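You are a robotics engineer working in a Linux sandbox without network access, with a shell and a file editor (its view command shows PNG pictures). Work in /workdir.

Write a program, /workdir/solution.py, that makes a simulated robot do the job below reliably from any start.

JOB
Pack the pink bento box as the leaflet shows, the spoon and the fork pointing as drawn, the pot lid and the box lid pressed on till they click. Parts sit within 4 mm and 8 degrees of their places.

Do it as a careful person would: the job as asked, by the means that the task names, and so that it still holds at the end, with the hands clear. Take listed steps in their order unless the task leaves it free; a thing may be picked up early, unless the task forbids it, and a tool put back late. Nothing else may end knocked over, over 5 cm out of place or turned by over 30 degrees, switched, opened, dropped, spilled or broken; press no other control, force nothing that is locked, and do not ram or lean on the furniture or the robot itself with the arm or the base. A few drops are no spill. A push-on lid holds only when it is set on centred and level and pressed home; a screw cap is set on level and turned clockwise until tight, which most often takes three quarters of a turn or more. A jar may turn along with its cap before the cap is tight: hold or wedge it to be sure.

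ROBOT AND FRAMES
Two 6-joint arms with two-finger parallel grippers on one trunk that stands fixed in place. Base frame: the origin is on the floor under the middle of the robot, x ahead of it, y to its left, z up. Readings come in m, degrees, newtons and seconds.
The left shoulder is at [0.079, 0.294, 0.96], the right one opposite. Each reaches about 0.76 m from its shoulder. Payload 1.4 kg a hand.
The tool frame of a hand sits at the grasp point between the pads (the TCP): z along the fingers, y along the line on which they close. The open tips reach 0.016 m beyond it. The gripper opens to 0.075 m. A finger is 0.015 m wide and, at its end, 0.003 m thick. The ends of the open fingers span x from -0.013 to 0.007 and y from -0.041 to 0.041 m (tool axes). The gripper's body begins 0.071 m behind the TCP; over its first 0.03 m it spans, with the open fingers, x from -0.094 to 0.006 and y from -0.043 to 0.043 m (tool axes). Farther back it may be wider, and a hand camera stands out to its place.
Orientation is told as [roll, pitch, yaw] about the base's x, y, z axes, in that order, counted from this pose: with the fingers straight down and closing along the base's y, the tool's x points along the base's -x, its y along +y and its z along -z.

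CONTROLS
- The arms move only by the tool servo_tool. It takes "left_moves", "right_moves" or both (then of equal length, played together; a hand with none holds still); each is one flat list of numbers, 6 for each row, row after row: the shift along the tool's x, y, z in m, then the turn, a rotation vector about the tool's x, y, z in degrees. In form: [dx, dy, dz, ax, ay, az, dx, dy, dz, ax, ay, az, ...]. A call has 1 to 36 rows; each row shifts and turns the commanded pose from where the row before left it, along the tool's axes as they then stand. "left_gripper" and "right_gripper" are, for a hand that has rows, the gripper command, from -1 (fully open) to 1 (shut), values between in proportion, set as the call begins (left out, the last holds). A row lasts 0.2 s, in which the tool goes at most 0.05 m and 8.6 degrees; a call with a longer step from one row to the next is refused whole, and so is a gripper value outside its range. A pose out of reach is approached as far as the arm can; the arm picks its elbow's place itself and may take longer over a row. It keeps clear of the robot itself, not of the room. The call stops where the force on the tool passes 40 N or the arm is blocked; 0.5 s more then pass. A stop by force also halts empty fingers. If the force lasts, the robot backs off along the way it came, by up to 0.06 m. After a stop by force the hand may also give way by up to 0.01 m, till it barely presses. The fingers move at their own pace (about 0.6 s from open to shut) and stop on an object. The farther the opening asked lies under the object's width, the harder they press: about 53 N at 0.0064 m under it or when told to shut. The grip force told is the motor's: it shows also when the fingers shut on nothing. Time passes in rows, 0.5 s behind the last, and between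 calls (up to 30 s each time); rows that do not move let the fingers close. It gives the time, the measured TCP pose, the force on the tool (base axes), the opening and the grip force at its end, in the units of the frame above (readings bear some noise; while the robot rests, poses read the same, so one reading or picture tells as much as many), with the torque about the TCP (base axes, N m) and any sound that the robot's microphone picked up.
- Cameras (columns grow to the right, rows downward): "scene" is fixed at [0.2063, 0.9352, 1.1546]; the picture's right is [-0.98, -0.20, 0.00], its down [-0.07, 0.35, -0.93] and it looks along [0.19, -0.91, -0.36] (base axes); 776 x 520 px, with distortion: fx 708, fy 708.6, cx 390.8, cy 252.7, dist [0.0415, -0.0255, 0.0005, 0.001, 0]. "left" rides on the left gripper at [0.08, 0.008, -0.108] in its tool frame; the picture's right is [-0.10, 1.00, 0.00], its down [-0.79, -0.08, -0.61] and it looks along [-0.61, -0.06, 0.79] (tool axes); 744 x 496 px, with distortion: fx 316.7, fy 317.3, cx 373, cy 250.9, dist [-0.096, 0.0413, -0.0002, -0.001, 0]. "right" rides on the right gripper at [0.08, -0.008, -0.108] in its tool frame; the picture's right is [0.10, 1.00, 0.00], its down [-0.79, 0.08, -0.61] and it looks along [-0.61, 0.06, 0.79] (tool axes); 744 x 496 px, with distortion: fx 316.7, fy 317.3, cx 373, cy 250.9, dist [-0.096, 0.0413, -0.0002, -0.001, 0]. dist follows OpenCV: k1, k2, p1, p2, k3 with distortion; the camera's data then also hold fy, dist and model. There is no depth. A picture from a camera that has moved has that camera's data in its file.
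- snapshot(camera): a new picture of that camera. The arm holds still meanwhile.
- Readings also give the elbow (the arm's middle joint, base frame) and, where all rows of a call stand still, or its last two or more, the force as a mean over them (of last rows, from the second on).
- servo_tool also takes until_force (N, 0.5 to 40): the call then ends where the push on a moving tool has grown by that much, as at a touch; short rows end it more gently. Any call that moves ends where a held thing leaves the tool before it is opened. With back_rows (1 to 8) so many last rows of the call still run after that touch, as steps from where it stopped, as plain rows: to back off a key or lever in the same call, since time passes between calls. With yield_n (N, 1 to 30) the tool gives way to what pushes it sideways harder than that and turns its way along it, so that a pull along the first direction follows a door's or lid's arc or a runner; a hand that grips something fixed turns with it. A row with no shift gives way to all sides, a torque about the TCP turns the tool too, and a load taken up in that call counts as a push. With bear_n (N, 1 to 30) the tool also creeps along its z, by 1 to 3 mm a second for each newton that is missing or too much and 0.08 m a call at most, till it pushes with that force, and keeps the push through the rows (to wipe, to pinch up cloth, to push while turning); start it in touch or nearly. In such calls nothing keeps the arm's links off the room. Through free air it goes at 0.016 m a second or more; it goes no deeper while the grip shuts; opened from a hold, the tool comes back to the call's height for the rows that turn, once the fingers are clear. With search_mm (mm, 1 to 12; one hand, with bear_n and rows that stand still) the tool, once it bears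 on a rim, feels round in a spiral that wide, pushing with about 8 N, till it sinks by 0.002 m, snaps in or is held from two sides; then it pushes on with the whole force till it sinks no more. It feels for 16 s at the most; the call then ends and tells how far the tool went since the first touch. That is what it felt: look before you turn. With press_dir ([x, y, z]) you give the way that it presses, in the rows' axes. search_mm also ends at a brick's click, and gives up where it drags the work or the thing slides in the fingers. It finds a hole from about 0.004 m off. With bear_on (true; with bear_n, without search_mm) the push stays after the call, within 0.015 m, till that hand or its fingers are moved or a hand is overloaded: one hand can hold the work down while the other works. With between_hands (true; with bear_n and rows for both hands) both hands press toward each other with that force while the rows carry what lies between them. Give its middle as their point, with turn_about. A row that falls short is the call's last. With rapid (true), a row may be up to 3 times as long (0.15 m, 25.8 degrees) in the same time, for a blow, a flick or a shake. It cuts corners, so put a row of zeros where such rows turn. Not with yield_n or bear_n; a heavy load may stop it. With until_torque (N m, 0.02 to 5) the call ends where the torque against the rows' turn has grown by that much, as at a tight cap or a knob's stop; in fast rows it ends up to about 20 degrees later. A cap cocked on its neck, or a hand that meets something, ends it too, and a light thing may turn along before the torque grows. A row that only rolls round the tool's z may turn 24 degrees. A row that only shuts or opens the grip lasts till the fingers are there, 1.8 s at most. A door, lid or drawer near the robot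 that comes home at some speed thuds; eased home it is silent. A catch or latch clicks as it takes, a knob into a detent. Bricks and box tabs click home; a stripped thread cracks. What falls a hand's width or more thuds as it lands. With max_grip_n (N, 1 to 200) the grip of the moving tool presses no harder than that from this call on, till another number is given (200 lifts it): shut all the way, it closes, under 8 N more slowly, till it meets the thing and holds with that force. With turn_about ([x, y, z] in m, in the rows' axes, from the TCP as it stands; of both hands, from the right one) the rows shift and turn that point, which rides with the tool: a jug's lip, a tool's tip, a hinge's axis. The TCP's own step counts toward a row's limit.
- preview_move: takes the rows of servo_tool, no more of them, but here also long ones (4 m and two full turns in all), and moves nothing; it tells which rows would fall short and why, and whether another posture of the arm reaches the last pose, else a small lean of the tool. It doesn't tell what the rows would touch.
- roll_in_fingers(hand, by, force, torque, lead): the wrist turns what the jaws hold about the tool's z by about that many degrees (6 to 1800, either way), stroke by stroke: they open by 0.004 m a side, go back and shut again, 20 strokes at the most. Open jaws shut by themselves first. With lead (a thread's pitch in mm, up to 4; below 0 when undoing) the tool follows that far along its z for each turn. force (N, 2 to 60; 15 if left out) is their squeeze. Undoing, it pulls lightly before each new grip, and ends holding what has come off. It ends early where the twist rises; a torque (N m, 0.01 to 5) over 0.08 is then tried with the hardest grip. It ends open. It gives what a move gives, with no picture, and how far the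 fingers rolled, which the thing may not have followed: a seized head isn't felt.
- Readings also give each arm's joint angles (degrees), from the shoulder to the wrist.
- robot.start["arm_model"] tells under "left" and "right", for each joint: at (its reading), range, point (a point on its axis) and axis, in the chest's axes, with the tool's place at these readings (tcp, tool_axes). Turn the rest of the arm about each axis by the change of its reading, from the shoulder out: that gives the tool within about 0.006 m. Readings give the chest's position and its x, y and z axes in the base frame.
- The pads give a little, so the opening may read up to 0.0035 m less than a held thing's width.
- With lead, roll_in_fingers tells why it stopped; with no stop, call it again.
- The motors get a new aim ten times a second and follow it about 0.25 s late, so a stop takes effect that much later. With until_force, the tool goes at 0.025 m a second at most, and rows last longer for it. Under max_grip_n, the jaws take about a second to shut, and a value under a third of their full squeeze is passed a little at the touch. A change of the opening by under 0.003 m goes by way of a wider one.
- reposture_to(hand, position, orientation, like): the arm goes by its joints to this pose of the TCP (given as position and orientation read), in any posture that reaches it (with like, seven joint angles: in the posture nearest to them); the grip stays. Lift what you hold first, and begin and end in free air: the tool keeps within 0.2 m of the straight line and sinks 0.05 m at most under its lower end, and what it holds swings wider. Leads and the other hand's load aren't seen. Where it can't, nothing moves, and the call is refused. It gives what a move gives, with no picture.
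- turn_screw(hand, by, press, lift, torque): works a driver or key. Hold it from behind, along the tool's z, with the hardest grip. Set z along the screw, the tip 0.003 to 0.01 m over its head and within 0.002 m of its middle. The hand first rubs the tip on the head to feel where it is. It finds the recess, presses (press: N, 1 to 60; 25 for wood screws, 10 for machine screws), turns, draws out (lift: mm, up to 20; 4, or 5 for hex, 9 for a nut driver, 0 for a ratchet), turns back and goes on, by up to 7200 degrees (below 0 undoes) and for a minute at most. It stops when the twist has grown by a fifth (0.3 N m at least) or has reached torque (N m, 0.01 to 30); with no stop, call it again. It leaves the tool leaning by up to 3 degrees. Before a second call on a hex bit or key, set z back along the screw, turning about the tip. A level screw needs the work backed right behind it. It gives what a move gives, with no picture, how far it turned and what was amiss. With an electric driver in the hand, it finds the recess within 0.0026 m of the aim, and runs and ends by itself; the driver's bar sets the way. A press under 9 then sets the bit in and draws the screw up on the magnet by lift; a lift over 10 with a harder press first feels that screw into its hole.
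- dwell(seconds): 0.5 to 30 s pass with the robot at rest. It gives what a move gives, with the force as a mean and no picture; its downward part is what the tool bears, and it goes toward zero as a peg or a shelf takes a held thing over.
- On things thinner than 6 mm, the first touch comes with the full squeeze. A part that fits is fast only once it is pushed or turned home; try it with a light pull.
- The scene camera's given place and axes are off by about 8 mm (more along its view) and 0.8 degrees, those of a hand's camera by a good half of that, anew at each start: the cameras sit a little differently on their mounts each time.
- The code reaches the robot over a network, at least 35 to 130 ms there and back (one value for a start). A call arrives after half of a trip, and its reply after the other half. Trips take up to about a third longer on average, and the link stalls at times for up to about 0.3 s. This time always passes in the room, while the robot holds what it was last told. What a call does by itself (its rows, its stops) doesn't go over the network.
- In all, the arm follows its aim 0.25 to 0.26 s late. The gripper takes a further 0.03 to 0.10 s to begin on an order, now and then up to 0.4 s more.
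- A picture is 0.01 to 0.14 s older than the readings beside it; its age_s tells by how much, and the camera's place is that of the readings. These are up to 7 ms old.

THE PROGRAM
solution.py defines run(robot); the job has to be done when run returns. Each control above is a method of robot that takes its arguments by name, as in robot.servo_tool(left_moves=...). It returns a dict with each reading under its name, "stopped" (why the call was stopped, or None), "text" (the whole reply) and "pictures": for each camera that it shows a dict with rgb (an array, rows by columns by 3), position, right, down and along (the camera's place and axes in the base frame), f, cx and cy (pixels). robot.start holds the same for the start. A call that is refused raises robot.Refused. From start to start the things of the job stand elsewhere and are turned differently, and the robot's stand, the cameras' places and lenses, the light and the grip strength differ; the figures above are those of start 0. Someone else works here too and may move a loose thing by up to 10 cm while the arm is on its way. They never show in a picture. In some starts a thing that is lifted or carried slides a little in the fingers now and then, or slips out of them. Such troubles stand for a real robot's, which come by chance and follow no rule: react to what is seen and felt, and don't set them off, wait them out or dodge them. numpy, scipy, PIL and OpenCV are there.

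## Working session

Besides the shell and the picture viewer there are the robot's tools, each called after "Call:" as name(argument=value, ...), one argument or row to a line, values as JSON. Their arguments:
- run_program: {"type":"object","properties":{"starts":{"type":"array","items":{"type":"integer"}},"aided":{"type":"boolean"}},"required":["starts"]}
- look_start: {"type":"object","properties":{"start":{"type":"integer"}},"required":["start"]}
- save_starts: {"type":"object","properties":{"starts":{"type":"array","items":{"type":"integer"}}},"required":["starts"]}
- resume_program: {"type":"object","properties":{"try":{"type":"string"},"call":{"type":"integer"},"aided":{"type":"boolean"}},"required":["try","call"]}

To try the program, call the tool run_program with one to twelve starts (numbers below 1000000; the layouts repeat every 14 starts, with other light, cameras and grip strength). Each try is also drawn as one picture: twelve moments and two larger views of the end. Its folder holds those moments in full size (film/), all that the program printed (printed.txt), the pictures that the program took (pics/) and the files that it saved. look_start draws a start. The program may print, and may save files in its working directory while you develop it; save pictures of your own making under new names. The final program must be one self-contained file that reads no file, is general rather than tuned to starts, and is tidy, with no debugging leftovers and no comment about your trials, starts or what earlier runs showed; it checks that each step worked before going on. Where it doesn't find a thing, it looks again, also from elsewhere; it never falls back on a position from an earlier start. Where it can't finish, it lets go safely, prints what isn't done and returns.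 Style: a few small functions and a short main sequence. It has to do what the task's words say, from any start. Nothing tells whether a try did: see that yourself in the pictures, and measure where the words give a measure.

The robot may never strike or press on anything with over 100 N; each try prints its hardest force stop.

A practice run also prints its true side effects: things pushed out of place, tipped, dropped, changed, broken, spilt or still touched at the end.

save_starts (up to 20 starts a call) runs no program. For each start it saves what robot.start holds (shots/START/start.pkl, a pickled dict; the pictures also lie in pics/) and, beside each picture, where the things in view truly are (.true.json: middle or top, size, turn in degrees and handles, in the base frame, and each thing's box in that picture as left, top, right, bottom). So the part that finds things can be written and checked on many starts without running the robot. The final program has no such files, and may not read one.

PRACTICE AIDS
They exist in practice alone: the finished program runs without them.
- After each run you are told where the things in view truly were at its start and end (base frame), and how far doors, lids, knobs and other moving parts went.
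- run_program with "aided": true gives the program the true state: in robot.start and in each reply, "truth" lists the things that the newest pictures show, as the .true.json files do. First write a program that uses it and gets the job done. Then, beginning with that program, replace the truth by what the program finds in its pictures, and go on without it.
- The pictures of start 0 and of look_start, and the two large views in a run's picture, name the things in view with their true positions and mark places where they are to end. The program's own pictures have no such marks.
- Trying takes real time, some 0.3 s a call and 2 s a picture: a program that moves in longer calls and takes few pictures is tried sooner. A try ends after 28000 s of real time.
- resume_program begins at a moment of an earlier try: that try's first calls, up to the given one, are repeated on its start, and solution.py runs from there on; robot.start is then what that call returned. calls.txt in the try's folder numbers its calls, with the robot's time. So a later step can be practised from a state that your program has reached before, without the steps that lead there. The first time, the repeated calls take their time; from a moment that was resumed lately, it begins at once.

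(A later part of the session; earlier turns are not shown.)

```bash
cd /workdir/tmp; cat src/h_main.py; cat dev.py; cat q11.py
```

```text
# ---------------------------------------------------------------- the job

# The place in the box as the leaflet shows it, and from how high above it the thing is let go
Step = namedtuple('Step', 'name x y z yaw set_down drop', defaults=(0,))
STEPS = [
    Step('long divider', 0, 0, 4, 90, slot_long),
    Step('short divider', 43.3, 0, 4, 0, slot_short),
    *[Step('roll', x, y, 4, 0, lay_roll) for x, y in product((-22.4, -63.4), (27.4, -27.4))],
    Step('pot', 43.3, 28.3, 4, 0, lay),
    Step('cup', 43.3, -28.3, 4, 0, lay),
    Step('pot lid', 43.3, 28.3, 18, 0, cap_pot),
    Step('tomato', 43.3, -28.3, 7, 0, lay_in_cup, drop=13),  # the fingers would jam in the cup
    Step('deck', 0, 0, 40, 0, nest_deck),
    Step('fork', 0, -30, 43.5, 0, lay_cutlery),
    Step('spoon', 0, 30, 43.5, 0, lay_cutlery),
    Step('lid', 0, 0, 49, 0, close_box),
]
STATION = (0.4, 0.0)
# Nothing guides these things to their places; they are shifted if they miss them by more mm than this
LOOSE = {'roll': 3, 'pot': 5, 'cup': 2.3, 'pot lid': 3, 'tomato': np.inf, 'fork': 3, 'spoon': 3}


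def place_of(step):
    return frame(step.x * MM, step.y * MM, step.z * MM, yaw=step.yaw)


def survey(scene):
    shots = scene.tour(SURVEY)
    for arm in scene.arms:
        calibrate_camera(arm, [shot for shot in shots if shot.arm is arm])
    calibrate_arms(scene.arms, shots)
    views = scene.take_stock(shots)
    if any(map(scene.missing, SEARCH_ORDER)):
        views += scene.take_stock(scene.tour(SECOND_SURVEY))
    if any(map(scene.missing, HOLDS)):
        raise Trouble('not found: ' + ', '.join(filter(scene.missing, HOLDS)))
    scene.orient_box(views)


def search(scene, thing):
    """Looks for a thing round about where it was last seen, then all over the table."""
    point = thing.pose[:3, 3]
    scene.let_rest(thing)
    for height, arm in product((0.135, 0.22), sorted(scene.arms, key=lambda arm: norm(arm.base - point))):
        if norm((arm.base - point)[:2]) < 0.75 and spot(scene, view_from_above(arm, point, height), thing):
            return scene.let_rest(thing)
    scene.things.remove(thing)
    scene.take_stock(scene.tour(SECOND_SURVEY + SURVEY[:3]))
    if scene.missing(thing.name):
        raise Trouble(f'the {thing.name} is nowhere to be seen')
    found = scene.named(thing.name)[-1]
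    thing.pose = like(found.pose, thing.pose, thing.kind.period)
    scene.things[scene.things.index(found)] = thing
    scene.let_rest(thing)


def bring(scene, thing, place, set_down, box=None):
    """Brings a thing to a place, by way of a stop where one grip will not do for both."""
    for _ in range(8):
        move, stop = plan(scene, thing, *((box.pose @ place, 'place') if box else (place, 'stop')))
        if move.cost == np.inf:
            raise Trouble(f'the {thing.name} is out of reach')
        direct = stop is None
        carry = Carry(scene, thing, move.pick, (place if direct else stop) @ move.place.turn, box if direct else None)
        try:
            carry.take()
            if direct:
                return carry.deliver(set_down)
            carry.deliver(lay)
        except Trouble as trouble:
            print(f'Trying again: {trouble}.')
            carry.give_up()
            if box and carry.gripped is not None:
                search(scene, box)
                inspect(scene, scene.busy, scene.packed)
            search(scene, thing)
    raise Trouble(f'the {thing.name} could not be brought to its place')


def station_box(scene):
    """Sets the box lengthwise before the robot, where both arms are steady; small things there go aside."""
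    box = scene.box
    small = [thing for thing in scene.things if thing.name in LOOSE]
    station = Thing('box', free_pose(scene, box, [180, 165, 195], STATION, small))
    for thing in small:
        if gap(np.array([block(176, 116, 18, -9, 58)]) @ inv(station.pose), thing.corners()).min() < 0.02:
            scene.things.append(station)
            aside = free_pose(scene, thing, [yaw_of(thing.pose)], (0.42, -0.25 if thing.kind.period else 0.25))
            scene.things.remove(station)
            bring(scene, thing, aside, lay)
    bring(scene, box, station.pose, lay)


def inspect(scene, arm, places):
    """Looks into the box. Gives, for each thing that is seen about at its place, by how much it misses it."""
    box, misses = scene.box, {}
    view = view_from_above(arm, box.pose[:3, 3])
    if scene.named('lid')[0] in places or spot(scene, view, box):
        for thing, place in places.items():
            guess, (leeway, enough) = box.pose @ place, (4, 0.3) if thing.name in (*LOOSE, 'lid') else (1, 0.42)
            found = refit(scene, view, thing, doubt(leeway, 0.2, 0.2, 2), guess)
            if found.score > enough and found.seen > 0.4 and norm((found.pose - guess)[:2, 3]) < 4 * leeway * MM:
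                thing.rest_in(box)
                thing.pose = like(found.pose, guess, thing.kind.period)
                misses[thing] = (thing.place - place)[:2, 3]
    return misses


def shift(scene, thing, miss):
    """Makes up for a small miss without lifting the thing out."""
    way, target = min(ways(scene, thing, thing.pose, 'pick'), key=cost_of), thing.place[:2, 3] - miss
    thing.shifts += 1
    if way.cost > 15:
        return
    carry = Carry(scene, thing, way, thing.place, scene.box)
    try:
        carry.take()
        carry.place = inv(scene.box.pose) @ way.arm.pose @ carry.held
        carry.place[:2, 3] = target
        carry.go(z=5, **dict(zip('xy', carry.offset)))
        carry.look()
        carry.go(z=4)
        settle(carry)
    except Trouble as trouble:
        print(f'Trying again: {trouble}.')
        carry.give_up()


def needed_shifts(scene, misses):
    """The things to shift, each with its miss. The pot goes by its lid, and the tomato with its cup."""
    cup, tomato, pot, lid = (scene.named(name)[0] for name in ('cup', 'tomato', 'pot', 'pot lid'))
    needed = {thing: miss for thing, miss in misses.items() if norm(miss) > LOOSE.get(thing.name, np.inf) * MM}
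    if lid in scene.packed:
        needed.pop(pot, None)
    if tomato in scene.packed:
        needed.pop(cup, None)
        both = [misses[thing] for thing in (cup, tomato) if thing in misses]
        if both and max(map(norm, both)) > 3.2 * MM and norm(np.mean(both, 0)) > MM:
            needed[cup] = np.mean(both, 0)
    return [(thing, miss) for thing, miss in needed.items() if thing.shifts < 4]


def pack(scene, step):
    box, place = scene.box, place_of(step)
    thing = min((thing for thing in scene.named(step.name) if thing not in scene.packed),
                key=lambda thing: norm((thing.pose - box.pose)[:3, 3]))
    for _ in range(3):
        bring(scene, thing, raised(place, step.drop * MM), step.set_down, box)
        for arm in (scene.busy, scene.busy.other):
            misses = inspect(scene, arm, scene.packed | {thing: place})
            if thing in misses:
                scene.packed[thing] = place
                while needed := needed_shifts(scene, misses):
                    shift(scene, *needed[0])
                    misses = inspect(scene, scene.busy, scene.packed)
                return
        search(scene, thing)
    raise Trouble(f'the {thing.name} does not stay in its place')


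def run(robot):
    scene = Scene(robot)
    try:
        survey(scene)
        station_box(scene)
        for step in STEPS:
            pack(scene, step)
        print('The box is packed and closed.')
    except (Trouble, robot.Refused) as trouble:
        print(f'Stopped: {trouble}. Not packed:', ', '.join(step.name for step in STEPS[len(scene.packed):]))
    for arm in scene.arms:
        arm.park()
import sys,pickle,glob,time
sys.path.insert(0,'/workdir/tmp')
for f in sorted(glob.glob('/workdir/tmp/src/[a-h]*_*.py')): exec(compile(open(f).read(),f,'exec'))
cv2.setNumThreads(1)
np.set_printoptions(suppress=True,linewidth=180,precision=2,legacy='1.25')
def tool_of(read,h): return frame(*read[h+'_position'],*read[h+'_orientation'])@DOWNWARD
def crop(v,pose,edges,size=300,label='',others=(),pad=1.15):
    u=v.project(apply(pose,np.vstack([e.corners for e in edges]))).clip([0,0],[744,496]);c=(u.min(0)+u.max(0))/2;w=max((u.max(0)-u.min(0)).max()*pad+16,50);sc=size/w
    im=cv2.warpAffine(np.clip(v.rgb,0,255).astype('u1'),np.array([[sc,0,size/2-c[0]*sc],[0,sc,size/2-c[1]*sc]]),(size,size),flags=cv2.INTER_CUBIC)
    for e in edges:
        P=edge_marks(v,pose,e,2,others)[0]
        for u in (v.project(apply(pose,P))-c)*sc+size/2: cv2.circle(im,(int(u[0]*8),int(u[1]*8)),6,(0,255,0) if e.colour not in('green','teal') else (255,0,255),-1,cv2.LINE_AA,3)
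    im=np.ascontiguousarray(im[::-1,::-1]);cv2.putText(im,label,(3,14),0,.45,(0,0,0),3);cv2.putText(im,label,(3,14),0,.45,(255,255,255),1);return im
def sheet(ims,cols,f='/workdir/tmp/m0.png'):
    ims=list(ims)+[np.zeros_like(ims[0])]*(-len(ims)%cols)
    cv2.imwrite(f,np.vstack([np.hstack(ims[i:i+cols]) for i in range(0,len(ims),cols)])[...,::-1])
def tpose(t): return frame(*t['centre'][:2],t['foot_top_z'][0],yaw=t['yaw'])
def e6(M): return step_of(M)*np.r_[[1e3]*3,[57.3]*3]
def hsv(c): return cv2.cvtColor(np.array(c,'f4').reshape(1,-1,3)/255,cv2.COLOR_RGB2HSV)[0]
_LOG={}
def load(s,run='010'):
    if (s,run) not in _LOG: _LOG[s,run]=pickle.load(open(f'/workdir/runs/{run}_start{s}/log.pkl','rb'))
    return _LOG[s,run]
def mkarms():
    A=[Arm(None,h,{}) for h in('left','right')];A[0].other,A[1].other=A[1],A[0];return A
def mkshot(A,l): 
    if l['pic']['rgb'].ndim<3: l['pic']['rgb']=cv2.imdecode(l['pic']['rgb'],1)
    return Shot([a for a in A if a.name==l['cam']][0],l['pic'],{a:(tool_of(l['read'],a.name),l['read'][a.name+'_gripper_width']) for a in A})
NAME={'pink bento box':'box','long white divider':'long divider','short teal divider':'short divider','rice roll':'roll','white sauce pot':'pot','yellow fluted cup':'cup','green pot lid':'pot lid','cherry tomato':'tomato','cream cutlery deck':'deck','orange baby fork':'fork','blue baby spoon':'spoon','teal bento lid':'lid','blue tray':'blue tray','yellow tray':'yellow tray','bento box leaflet':'leaflet'}
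def calarms(s):
    A=mkarms()
    for a,(m,e,g) in zip(A,pickle.load(open(f'/workdir/tmp/arms{s}.pkl','rb'))): a.mount,a.errors,a.gains=m,e,g
    return A
def rectify(v,M,xs,ys,sc=5):
    U,V=np.meshgrid(np.arange(*xs,1/sc),np.arange(ys[1],ys[0],-1/sc));uv=v.project(apply(M,np.stack([U,V,0*U],-1)*MM)).astype('f4')
    im=cv2.remap(np.clip(v.rgb,0,255).astype('u1'),uv,None,cv2.INTER_CUBIC)
    for x in range(xs[0]//10*10,xs[1],10):
        for y in range(ys[0]//10*10,ys[1],10): cv2.circle(im,(int((x-xs[0])*sc),int((ys[1]-y)*sc)),1 if x and y else 2,(255,0,0),-1)
    return im
class R0: start={}
def truth_scene(s):
    import json
    sc=Scene(R0);T={}
    for f in glob.glob(f'/workdir/shots/{s}/pics/*.true.json')+glob.glob(f'/workdir/shots/{s}/*.true.json'):
        d=json.load(open(f))
        for t in (d if isinstance(d,list) else d.get('things',d)): T[NAME[t['name']],tuple(t['centre'])]=t
    sc.things=[Thing(k[0],tpose(t)) for k,t in sorted(T.items())]
    sh=sc.named('short divider')[0].pose
    if not sc.named('blue tray'): sc.things.append(Thing('blue tray',frame(sh[0,3]-.115,sh[1,3]+.068,TABLE,yaw=90)))
    if not sc.named('yellow tray'): sc.things.append(Thing('yellow tray',frame(sh[0,3]-.115,sh[1,3]-.462,TABLE,yaw=90)))
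    return sc
def runlog(run):
    if run not in _LOG: _LOG[run]=pickle.load(open(glob.glob(f'/workdir/runs/{run}*/log.pkl')[0],'rb'))
    return _LOG[run]
def replay(run,n):
    l=[s for s in runlog(run)['shots'] if s['n']==n][0];sc=Scene(R0)
    for a,(m,e,g) in zip(sc.arms,l['arms']): a.mount,a.errors,a.gains=m,e,g
    sc.arms[0].state.update(l['read']);sc.things=[Thing(n,p) for n,p in l['things']];shot=mkshot(sc.arms,l)
    return sc,shot.arm,shot.arm.view(shot),l
def overlay(v,items,scale=1):
    im=cv2.resize(np.clip(v.rgb,0,255).astype('u1'),None,fx=scale,fy=scale,interpolation=cv2.INTER_CUBIC)
    for pose,edges,others in items:
        for e in edges:
            for u in (v.project(apply(pose,edge_marks(v,pose,e,2,others)[0]))+.5)*scale-.5: cv2.circle(im,(int(u[0]*8),int(u[1]*8)),5,(0,255,0) if e.colour not in('green','teal') else (255,0,255),-1,cv2.LINE_AA,3)
    return np.ascontiguousarray(im[::-1,::-1])
def showfits(run,ns,cols=2,scale=1,box=None):
    ims=[]
    for n in ns:
        sc,a,v,l=replay(run,n);items=[]
        for name,g,f,things in l.get('fits',[])[:2]:
            oth=[np.concatenate([FAR_AWAY]+[Thing(m,p).solids() for m,p in things if not(m==name and norm(p[:3,3]-g[:3,3])<.02)])];items.append((f[0],KINDS[name].edges,oth))
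        im=overlay(v,items,scale)
        if box: im=np.ascontiguousarray(im[int(box[1]*scale):int(box[3]*scale),int(box[0]*scale):int(box[2]*scale)])
        cv2.putText(im,f"{n} "+' '.join(f'{x[0]} {x[2][1]:.2f}' for x in l.get('fits',[])[:2]),(5,20),0,.6,(255,255,255),2);ims.append(im)
    sheet(ims,cols)
COL={'box':(240,130,160),'lid':(60,180,160),'deck':(230,220,170),'blue tray':(60,110,220),'yellow tray':(230,200,40),'leaflet':(255,255,255),'roll':(20,20,20),'pot':(250,250,250),'cup':(255,230,0),'pot lid':(40,160,40),'tomato':(230,20,20),'fork':(255,130,0),'spoon':(40,170,255),'long divider':(255,255,255),'short divider':(0,150,130)}
def topdown(sc,extra=(),label='',k=380):
    im=np.full((int(.85*k),int(1.3*k),3),130,'u1');px=lambda P:np.c_[(.65-P[:,1])*k,(.95-P[:,0])*k]
    for x in np.arange(.2,.9,.1): cv2.line(im,*px(np.array([[x,-.7],[x,.7]])).astype(int).tolist(),(115,115,115))
    for t in sorted(sc.things,key=lambda t:-t.kind.size[0]):
        cv2.fillConvexPoly(im,cv2.convexHull((px(t.corners())*16).astype('i4')),COL[t.name],cv2.LINE_AA,4)
    for n,p in extra: cv2.polylines(im,[cv2.convexHull((px(Thing(n,p).corners())*16).astype('i4'))],True,(255,0,0),1,cv2.LINE_AA,4)
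    cv2.putText(im,label,(4,16),0,.6,(0,0,0),2);return im
def show(items,cols=3,scale=1,box=None,k=2):
    ims=[]
    for run,n in items:
        sc,a,v,l=replay(run,n);its=[]
        for name,g,f,things,*_ in l.get('fits',[])[:k]:
            oth=[np.concatenate([FAR_AWAY]+[Thing(m,p).solids() for m,p in things if not(m==name and norm(p[:3,3]-g[:3,3])<.02)])];its.append((f[0],KINDS[name].edges,oth))
        im=overlay(v,its,scale)
        if box: im=np.ascontiguousarray(im[int(box[1]*scale):int(box[3]*scale),int(box[0]*scale):int(box[2]*scale)])
        cv2.putText(im,f"{run[-2:]}:{n} "+' '.join(f'{x[0]} {x[2][1]:.2f}' for x in l.get('fits',[])[:k]),(5,20),0,.6,(255,255,255),2);ims.append(im)
    sheet(ims,cols)
def calls(run,a,b):
    for n,name,k,r in runlog(run)['calls']:
        if a<=n<=b and name!='snapshot':
            h='left' if 'left_moves' in k else 'right';print(n,h[0],np.array(r[h+'_position'])*1e3,r[h+'_orientation'],r[h+'_contact_force'],'w',r[h+'_gripper_width']*1e3,r[h+'_gripper_force'],k.get(h+'_gripper',''),len(k[h+'_moves'])//6,r['stopped'] or '')
from dev import *
for d in sorted(glob.glob('/workdir/runs/02[69]_*')):
    run=d.split('/')[-1];F=[];W=[]
    for l in runlog(run)['shots']:
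        T=[t for t in l['truth'] or [] if 'fork' in t['name']]
        if not T or not any(x[0]=='fork' for x in l.get('fits',[])) or l.get('carry') or 'packed' in l: continue
        sc,a,v,l=replay(run,l['n']);f=max([x for x in l['fits'] if x[0]=='fork'],key=lambda x:x[2][1])[2]
        P=apply(f[0],[(x*MM,y*MM,11*MM) for x in range(-10,50,4) for y in(-3,0,3)]);Q=apply(f[0],[(x*MM,y*MM,0) for x in range(-10,50,4) for y in(-11,11)])
        F+=list(v.read(v.rgb,v.project(P[v.sees(P)])));W+=list(v.read(v.rgb,v.project(Q[v.sees(Q)])))
        if len(F)>90: break
    if F: print(run[-2:],'fork',np.percentile(hsv(F),[10,50,90],0).T.round(2).tolist(),'round',np.percentile(hsv(W),[10,50,90],0).T.round(2).tolist())
```

```bash
cd /workdir/tmp; cat src/c_vision.py; cat src/d_arm.py
```

```text
# ---------------------------------------------------------------- vision

Fit = namedtuple('Fit', 'pose score seen covariance')


def doubt(across, height, slanting, turning):
    """The covariance of a pose that may be off by so many mm and degrees."""
    return np.diag(np.r_[np.array([across, across, height]) * MM, np.radians([slanting, slanting, turning])] ** 2)


def tint(rgb, colour):
    """How well each pixel has the named colour, from 0 to 1."""
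    hsv = cv2.cvtColor(np.clip(rgb / 255, 0, 1).astype('f4'), cv2.COLOR_RGB2HSV)
    values = (hsv[..., 0] + 60) % 360 - 60, hsv[..., 1], hsv[..., 2]
    result = 1
    for value, (low, high), soft in zip(values, COLOURS[colour], (4, 0.08, 0.06)):
        result = result * np.clip(np.minimum(value - low, high - value) / soft + 0.5, 0, 1)
    return result


class View:
    """A picture of a hand camera, with the camera's pose and the pixels that are hidden."""

    def __init__(self, picture, pose, gains=1):
        self.rgb = (picture['rgb'] * gains).astype('f4')
        self.focal = np.array([picture['f'], picture['fy']])
        self.centre = np.array([picture['cx'], picture['cy']])
        self.dist = np.array(picture['dist'], float)
        self.pose = pose
        self.free = np.zeros(self.rgb.shape[:2], 'u1')
        self.free[4:-4, 4:-4] = 1
        self.blockers = np.zeros((0, 22, 4))
        self.layers = {}

    def layer(self, colour):
        if colour not in self.layers:
            self.layers[colour] = tint(self.rgb, colour)
        return self.layers[colour]

    def project(self, points):
        local = apply(inv(self.pose), points)
        xy = local[..., :2] / np.maximum(local[..., 2:], 1e-3)
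        x, y = xy[..., 0], xy[..., 1]
        k1, k2, p1, p2, _ = self.dist
        r2 = np.minimum(x * x + y * y, 4)
        shear = 2 * np.clip(x * y, -2, 2)
        bent = xy * (1 + k1 * r2 + k2 * r2 * r2)[..., None] + np.stack(
            [p1 * shear + p2 * (r2 + 2 * np.minimum(x * x, 4)), p2 * shear + p1 * (r2 + 2 * np.minimum(y * y, 4))], -1)
        return np.clip(bent * self.focal + self.centre, -5000, 5000)

    def read(self, layer, pixels):
        column, row = np.moveaxis(np.rint(pixels).astype(int), -1, 0)
        return layer[np.clip(row, 0, layer.shape[0] - 1), np.clip(column, 0, layer.shape[1] - 1)]

    def sees(self, points, others=()):
        inside = (abs(self.project(points) - self.centre) < self.centre - 12).all(1)
        return inside & ~blocked(np.concatenate([self.blockers, *others]), self.pose[:3, 3], points)

    def hide(self, corners):
        """Leaves what this convex body covers out of searches."""
        hull = cv2.convexHull(self.project(outline(corners, self.pose[:3, 3])[0]).astype('i4'))
        cv2.fillConvexPoly(self.free, hull, 0)
        cv2.polylines(self.free, [hull], True, 0, 7)


def trace(corners, eye, most=300):
    """Points along a closed line, evenly spaced as seen from the eye, and its direction there."""
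    edges = np.roll(corners, -1, 0) - corners
    sight = unit(corners - eye)
    length = norm(np.roll(sight, -1, 0) - sight, axis=1) + 1e-9
    end = np.cumsum(length)
    count = int(np.clip(end[-1] / 0.008, 32, most))
    at = (np.arange(count) + 0.5) * end[-1] / count
    i = np.searchsorted(end, at)
    return corners[i] + edges[i] * (1 - (end[i] - at) / length[i])[:, None], unit(edges[i])


def outline(corners, eye, most=300):
    """The silhouette of a convex body, anticlockwise as seen from the eye."""
    ahead = unit(unit(corners - eye).mean(0))
    side = unit(cross(ahead, np.array([0.31, 0.17, 0.93])))
    local = (corners - eye) @ np.c_[side, cross(side, ahead), ahead]
    flat = local[:, :2] / np.maximum(local[:, 2:], 1e-3)
    return trace(corners[cv2.convexHull(flat.astype('f4'), returnPoints=False).ravel()], eye, most)


def edge_marks(view, pose, edge, reach, others):
    """Scans across one edge of a model. Gives its points, their normals, and the marks on each scan."""
    eye = (inv(pose) @ view.pose)[:3, 3]
    points, along = (outline if edge.kind == 'outline' else trace)(edge.corners, eye)
    if edge.kind == 'rim':
        facing = (cross(along, UP) * unit(eye - points)).sum(1) > 0.12
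        points, along = points[facing], along[facing]
    pixels = view.project(apply(pose, points))
    tangent = unit(view.project(apply(pose, points + 1e-4 * along)) - pixels)
    shown = view.sees(apply(pose, points), others)
    points, pixels, tangent = points[shown], pixels[shown], tangent[shown]
    normal = tangent[:, ::-1] * [-1, 1]
    offset = np.arange(-reach - 2.5, reach + 2.6, 0.5)
    if not len(points):
        return points, normal, *np.zeros((2, 0, len(offset) - 10)), shown
    scan = pixels[:, None] + normal[:, None] * offset[:, None]
    rgb = sum(cv2.remap(view.rgb, (scan + k * tangent[:, None]).astype('f4'), None, cv2.INTER_CUBIC,
                        borderMode=cv2.BORDER_REPLICATE) for k in (-1, 0, 1)) / 3
    member = tint(rgb, edge.colour)
    inside, outside = member[:, 1:-9], member[:, 9:-1]
    light = (np.maximum(rgb, 0) / 255) ** 2.2
    change = (light[:, 2:] - light[:, :-2])[:, 3:-3]
    if edge.kind in ('outline', 'border'):
        steep, plausible = norm(change, axis=2), inside * (1 - 0.97 * outside)
    elif edge.kind == 'rim':
        steep, plausible = np.maximum(-change.sum(2), 0) / 1.7, 0.7 * inside * outside
    else:
        steep, plausible = norm(change, axis=2), 0.7 * outside
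    before, peak, after = steep[:, :-2], steep[:, 1:-1], steep[:, 2:]
    faint = 0.055 * (abs(rgb).max(2)[:, 5:-5] / 255 + 0.17) ** 2.2
    weight = plausible * (peak >= before) * (peak > after) * peak ** 2 / (peak ** 2 + faint ** 2)
    place = offset[5:-5] + 0.25 * np.clip((before - after) / np.minimum(before - 2 * peak + after, -1e-9), -1, 1)
    weight *= view.read(view.free, scan[:, 5:-5]) >= view.read(view.free, pixels)[:, None]
    return points, normal, place + (pixels * normal).sum(1)[:, None], weight, shown


def fit(view, edges, guess, covariance, reach=12, others=()):
    """Refines a pose till the model's edges lie on the picture's.

    The covariance is that of the guess, along and about its own axes; others are solids in the way.
    """
    prior = inv(covariance)
    pose = guess
    for span in [s for s in (48, 24, 24, 12, 12, 6, 3, 2) if s <= reach]:
        marks = [edge_marks(view, pose, e, span, others) for e in edges if span < 12 or e.kind in ('outline', 'border')]
        points, normal, place, weight, shown = map(np.concatenate, zip(*marks))
        if len(points) < 8:
            return Fit(guess, 0.0, 0.0, covariance)
        for blur in span * np.array([0.6, 0.45, 0.35, 0.3]):
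            across = [(view.project(apply(pose, points + 1e-5 * d)) * normal).sum(1) for d in np.eye(4, 3, -1)]
            slope = (np.array(across[1:]) - across[0]).T / 1e-5
            jacobian = np.c_[slope, cross(points, slope)]
            miss = place - across[0][:, None]
            match = weight * np.exp(-0.5 * (miss / blur) ** 2)
            share = match / (match.sum(1, keepdims=True) + 0.1) / (0.8 + 0.5 * blur) ** 2
            information = jacobian.T @ (jacobian * share.sum(1, keepdims=True)) + prior
            pull = jacobian.T @ (share * miss).sum(1) - prior @ step_of(inv(guess) @ pose)
            pose = pose @ motion(np.linalg.solve(information, pull))
    score = np.minimum((weight * np.exp(-0.5 * miss ** 2)).max(1) / 0.6, 1).mean()
    return Fit(pose, score, shown.mean(), inv(information))


def candidates(view, kind, centre, radius):
    """Upright poses near the centre where the thing's colour fills its footprint, the best first."""
    bodies = [edge.corners for edge in kind.edges if edge.colour == kind.edges[0].colour and edge.kind == 'outline']
    step = np.clip(kind.size[0] / 30, 2.5, 8) * MM
    half = int(kind.size[0] * 0.75 * MM / step) + 4
    radius += half * step
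    x = np.arange(max(centre[0] - radius, WORK_AREA[0]), min(centre[0] + radius, WORK_AREA[1]), step)
    y = np.arange(max(centre[1] - radius, -WORK_AREA[2]), min(centre[1] + radius, WORK_AREA[2]), step)
    grid = np.stack(np.meshgrid(x, y, [centre[2]]), -1)[:, :, 0]
    layer = np.max([view.layer(colour) for colour in kind.colours], 0)
    filled = shown = 1
    for height in (bodies[0][:, 2].min() + 4 * MM, bodies[0][:, 2].max() - 4 * MM):
        pixels = view.project(grid + UP * height).astype('f4')
        filled = np.minimum(filled, cv2.remap(layer, pixels, None, cv2.INTER_LINEAR))
        shown = np.minimum(shown, cv2.remap(view.free, pixels, None, cv2.INTER_NEAREST))
    signed = ((2 * filled - 1) * shown).astype('f4')
    yaws, scores = np.arange(0, kind.period or 1, 6), []
    for yaw in yaws:
        shape = np.zeros((2 * half + 1,) * 2, 'u1')
        for corners in bodies:
            cells = apply(frame(yaw=yaw), corners)[:, :2] / step + half
            cv2.fillConvexPoly(shape, cv2.convexHull(np.rint(16 * cells).astype('i4')), 1, shift=4)
        inside = (shape - cv2.erode(shape, None, iterations=3)).astype('f4')
        outside = (cv2.dilate(shape, None, iterations=3) - cv2.dilate(shape, None)).astype('f4')
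        scores.append(cv2.filter2D(signed, -1, inside / inside.sum() - outside / outside.sum(),
                                   borderType=cv2.BORDER_CONSTANT) / 2)
    scores = np.array(scores) * (norm(grid - centre, axis=2) < radius - half * step)
    while scores.max() > 0.25:
        turn, row, column = np.unravel_index(scores.argmax(), scores.shape)
        yield frame(*grid[row, column], yaw=yaws[turn])
        near = norm(grid - grid[row, column], axis=2) < max(0.02, kind.size[0] * MM / 3)
        scores[(abs(wrap(yaws - yaws[turn])) < (90 if kind.period == 360 else 999))[:, None, None] & near] = 0


# ---------------------------------------------------------------- an arm

TRAVEL_HEIGHT = TABLE + 0.135
FRICTION = np.radians([0.12, 0.78, 0.4, 0.4, 0.3, 0.35])  # how far a moving joint trails its command
STIFFNESS = np.array([80, 80, 80, 10, 10, 10])  # N m a radian
SAG = 0.05  # radians that the shoulder gives for each metre of reach
STILL = np.zeros(6)
Shot = namedtuple('Shot', 'arm picture hands')  # hands: each arm's read pose and opening


class Trouble(Exception):
    """A step did not work."""


class Blocked(Trouble):
    """A thing that is still held did not get to its place."""


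class Arm:
    """One arm with its camera. Poses are true ones, unless they are called read."""

    def __init__(self, robot, name, state):
        self.robot, self.name, self.state = robot, name, state
        self.side = 1 if name == 'left' else -1
        self.base = np.array([0.06, 0.3 * self.side, 0.96])
        along, right = unit(np.array([[-0.609, -0.06 * self.side, 0.791], [-0.0977 * self.side, 0.9952, 0]]))
        self.mount = frame(0.08, 0.008 * self.side, -0.108)
        self.mount[:3, :3] = Rotation.from_matrix(np.c_[right, cross(along, right), along]).as_matrix()
        self.errors = np.r_[np.zeros(9), SAG]  # of the joints' readings, a shift, and the sag
        self.trail = np.zeros(6)  # how far the joints are behind their commands
        self.gains = np.ones(3)
        self.other = None

    def reading(self, what):
        return self.state[f'{self.name}_{what}']

    @property
    def read_pose(self):
        return frame(*self.reading('position'), *self.reading('orientation')) @ DOWNWARD

    @property
    def pose(self):
        return self.corrected(self.read_pose)

    @property
    def opening(self):
        return self.reading('gripper_width')

    def leverage(self, read):
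        """How each of the errors shifts and turns the tool."""
        *_, points, axes = posture(self.base, read)
        joints = np.r_[cross(axes, read[:3, 3] - points).T, axes.T]
        return np.c_[joints, np.eye(6, 3), joints[:, 1] * (norm((points[3] - points[1])[:2]) - 0.25)]

    def corrected(self, read, change=None):
        change = self.leverage(read) @ self.errors if change is None else change
        pose = motion(change) @ read
        pose[:3, 3] = read[:3, 3] + change[:3]
        return pose

    def aim(self, pose):
        """What the readings tell when the tool is truly at the pose."""
        read = pose
        for _ in range(3):
            read = self.corrected(pose, -self.leverage(read) @ self.errors)
        return read

    def posture(self, pose):
        return posture(self.base, self.corrected(pose, -self.leverage(pose) @ self.errors))

    def drawn_in(self, pose):
        """The pose, moved toward the shoulder till the arm reaches it with ease."""
        inward = frame(*unit((self.base - pose[:3, 3]) * [1, 1, 0]) * 0.005)
        for steps in range(50):
            nearer = np.linalg.matrix_power(inward, steps) @ pose
            if self.posture(nearer).slack > 5:
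                return nearer
        return pose

    def send(self, rows, opening=None, **options):
        if opening is not None:
            options[f'{self.name}_gripper'] = float(np.clip(1 - 2 * opening / OPEN, -1, 1))
        for first in range(0, len(rows), 36):
            moves = np.ravel(rows[first:first + 36]).tolist()
            self.state.update(self.robot.servo_tool(**{f'{self.name}_moves': moves}, **options))
            if self.state['stopped']:
                return False
        return True

    def come_to_rest(self):
        for _ in range(5):
            before = self.read_pose
            if not self.send([STILL]) or norm((self.read_pose - before)[:3, 3]) < 1.5 * MM:
                return

    def joint_step(self, start, end):
        change = np.r_[(end - start)[:3, 3], step_of(end @ inv(start))[3:]]
        return np.linalg.lstsq(self.leverage(start)[:, :6], change, 1e-3)[0]

    def command(self, read):
        """What to command for the joints to come to rest at a pose."""
        return self.corrected(read, self.leverage(read)[:, :6] @ self.trail)

    def follow(self, *poses, stride=0.045, touching=False, push=0, **options):
        """Moves in straight lines, allowing for the joints' friction; tells whether nothing stopped it.

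        Where it may be touching something, a miss is not taken for a drift. It ends pushing down by so many N.
        """
        reached = self.read_pose
        commands = [self.command(reached)]
        for goal in map(self.aim, poses):
            load = -push * self.leverage(goal)[2, :6] / STIFFNESS
            self.trail = FRICTION * np.clip((self.joint_step(reached, goal) + load) / (0.3 * FRICTION), -1, 1)
            commands += [self.command(reached)] * (len(poses) == 1)
            self.trail += load
            commands.append(self.command(goal))
            reached = goal
        rows = []
        for start, end in zip(commands, commands[1:]):
            step = step_of(inv(start) @ end)
            unbending = abs(np.log((posture(self.base, start).bend + 5) / (posture(self.base, end).bend + 5)))
            count = int(max(norm(step[:3]) / stride, np.degrees(norm(step[3:])) / 8, unbending / 0.08)) + 1
            rows += [np.r_[step[:3] @ motion(step * i / count)[:3, :3], np.degrees(step[3:])] / count for i in range(count)]
        done = self.send(rows, **options)
        if done and abs(self.joint_step(self.read_pose, reached)[:3]).max() > 0.025 and not (touching or push):
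            self.come_to_rest()
        miss = self.joint_step(self.read_pose, reached)
        self.trail = done * (self.trail + (miss if touching or push else 0.4 * np.clip(miss, -FRICTION, FRICTION)))
        return done

    def polar(self, pose):
        x, y, _ = pose[:3, 3] - self.base
        return np.r_[np.hypot(x, y), np.arctan2(y, x), pose[2, 3], angles_of(pose)]

    def travel(self, *goals, **options):
        """Goes up, round the shoulder above all things, and down through the goals."""
        start, end = self.polar(self.pose), self.polar(goals[0])
        above = [np.r_[p[:2], max(p[2], TRAVEL_HEIGHT), p[3:]] for p in (start, end)]
        if abs(start[1] - end[1]) > 0.15:
            above[1:1] = [np.r_[min(p[0], 0.5), p[1:]] for p in above]
        way = [p for a, b in zip(above, above[1:])
               for p in np.linspace(a, b, int((abs(b - a) / [0.04, 0.08, 0.04, 7, 7, 7]).max()) + 2)[:-1]]
        way = [pointing(self.base[0] + r * np.cos(a), self.base[1] + r * np.sin(a), *rest) for r, a, *rest in way + above[-1:]]
        return self.follow(*map(self.drawn_in, way), *goals, **options)

    def park(self):
        rest = pointing(0.25, 0.33 * self.side, 1.0, 0, 10)
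        if norm(step_of(inv(rest) @ self.pose)) > 0.05:
            self.travel(rest, opening=OPEN)

    def shoot(self):
        picture = self.robot.snapshot(camera=self.name)['pictures'][self.name]
        return Shot(self, picture, {arm: (arm.read_pose, arm.opening) for arm in (self, self.other)})

    def view(self, shot=None):
        """A new picture, or the given one, with both hands marked as being in the way."""
        shot = shot or self.shoot()
        tools = {arm: arm.corrected(read) for arm, (read, _) in shot.hands.items()}
        view = View(shot.picture, tools[self] @ self.mount, self.gains)
        parts = [apply(tools[arm], part) for arm, (_, opening) in shot.hands.items() for part in hand_parts(opening)]
        parts = [part for part in parts if apply(inv(view.pose), part)[:, 2].min() > 0.01]
        view.blockers = np.array([solid(part) for part in parts])
        for part in parts:
            view.hide(part)
        return view
```

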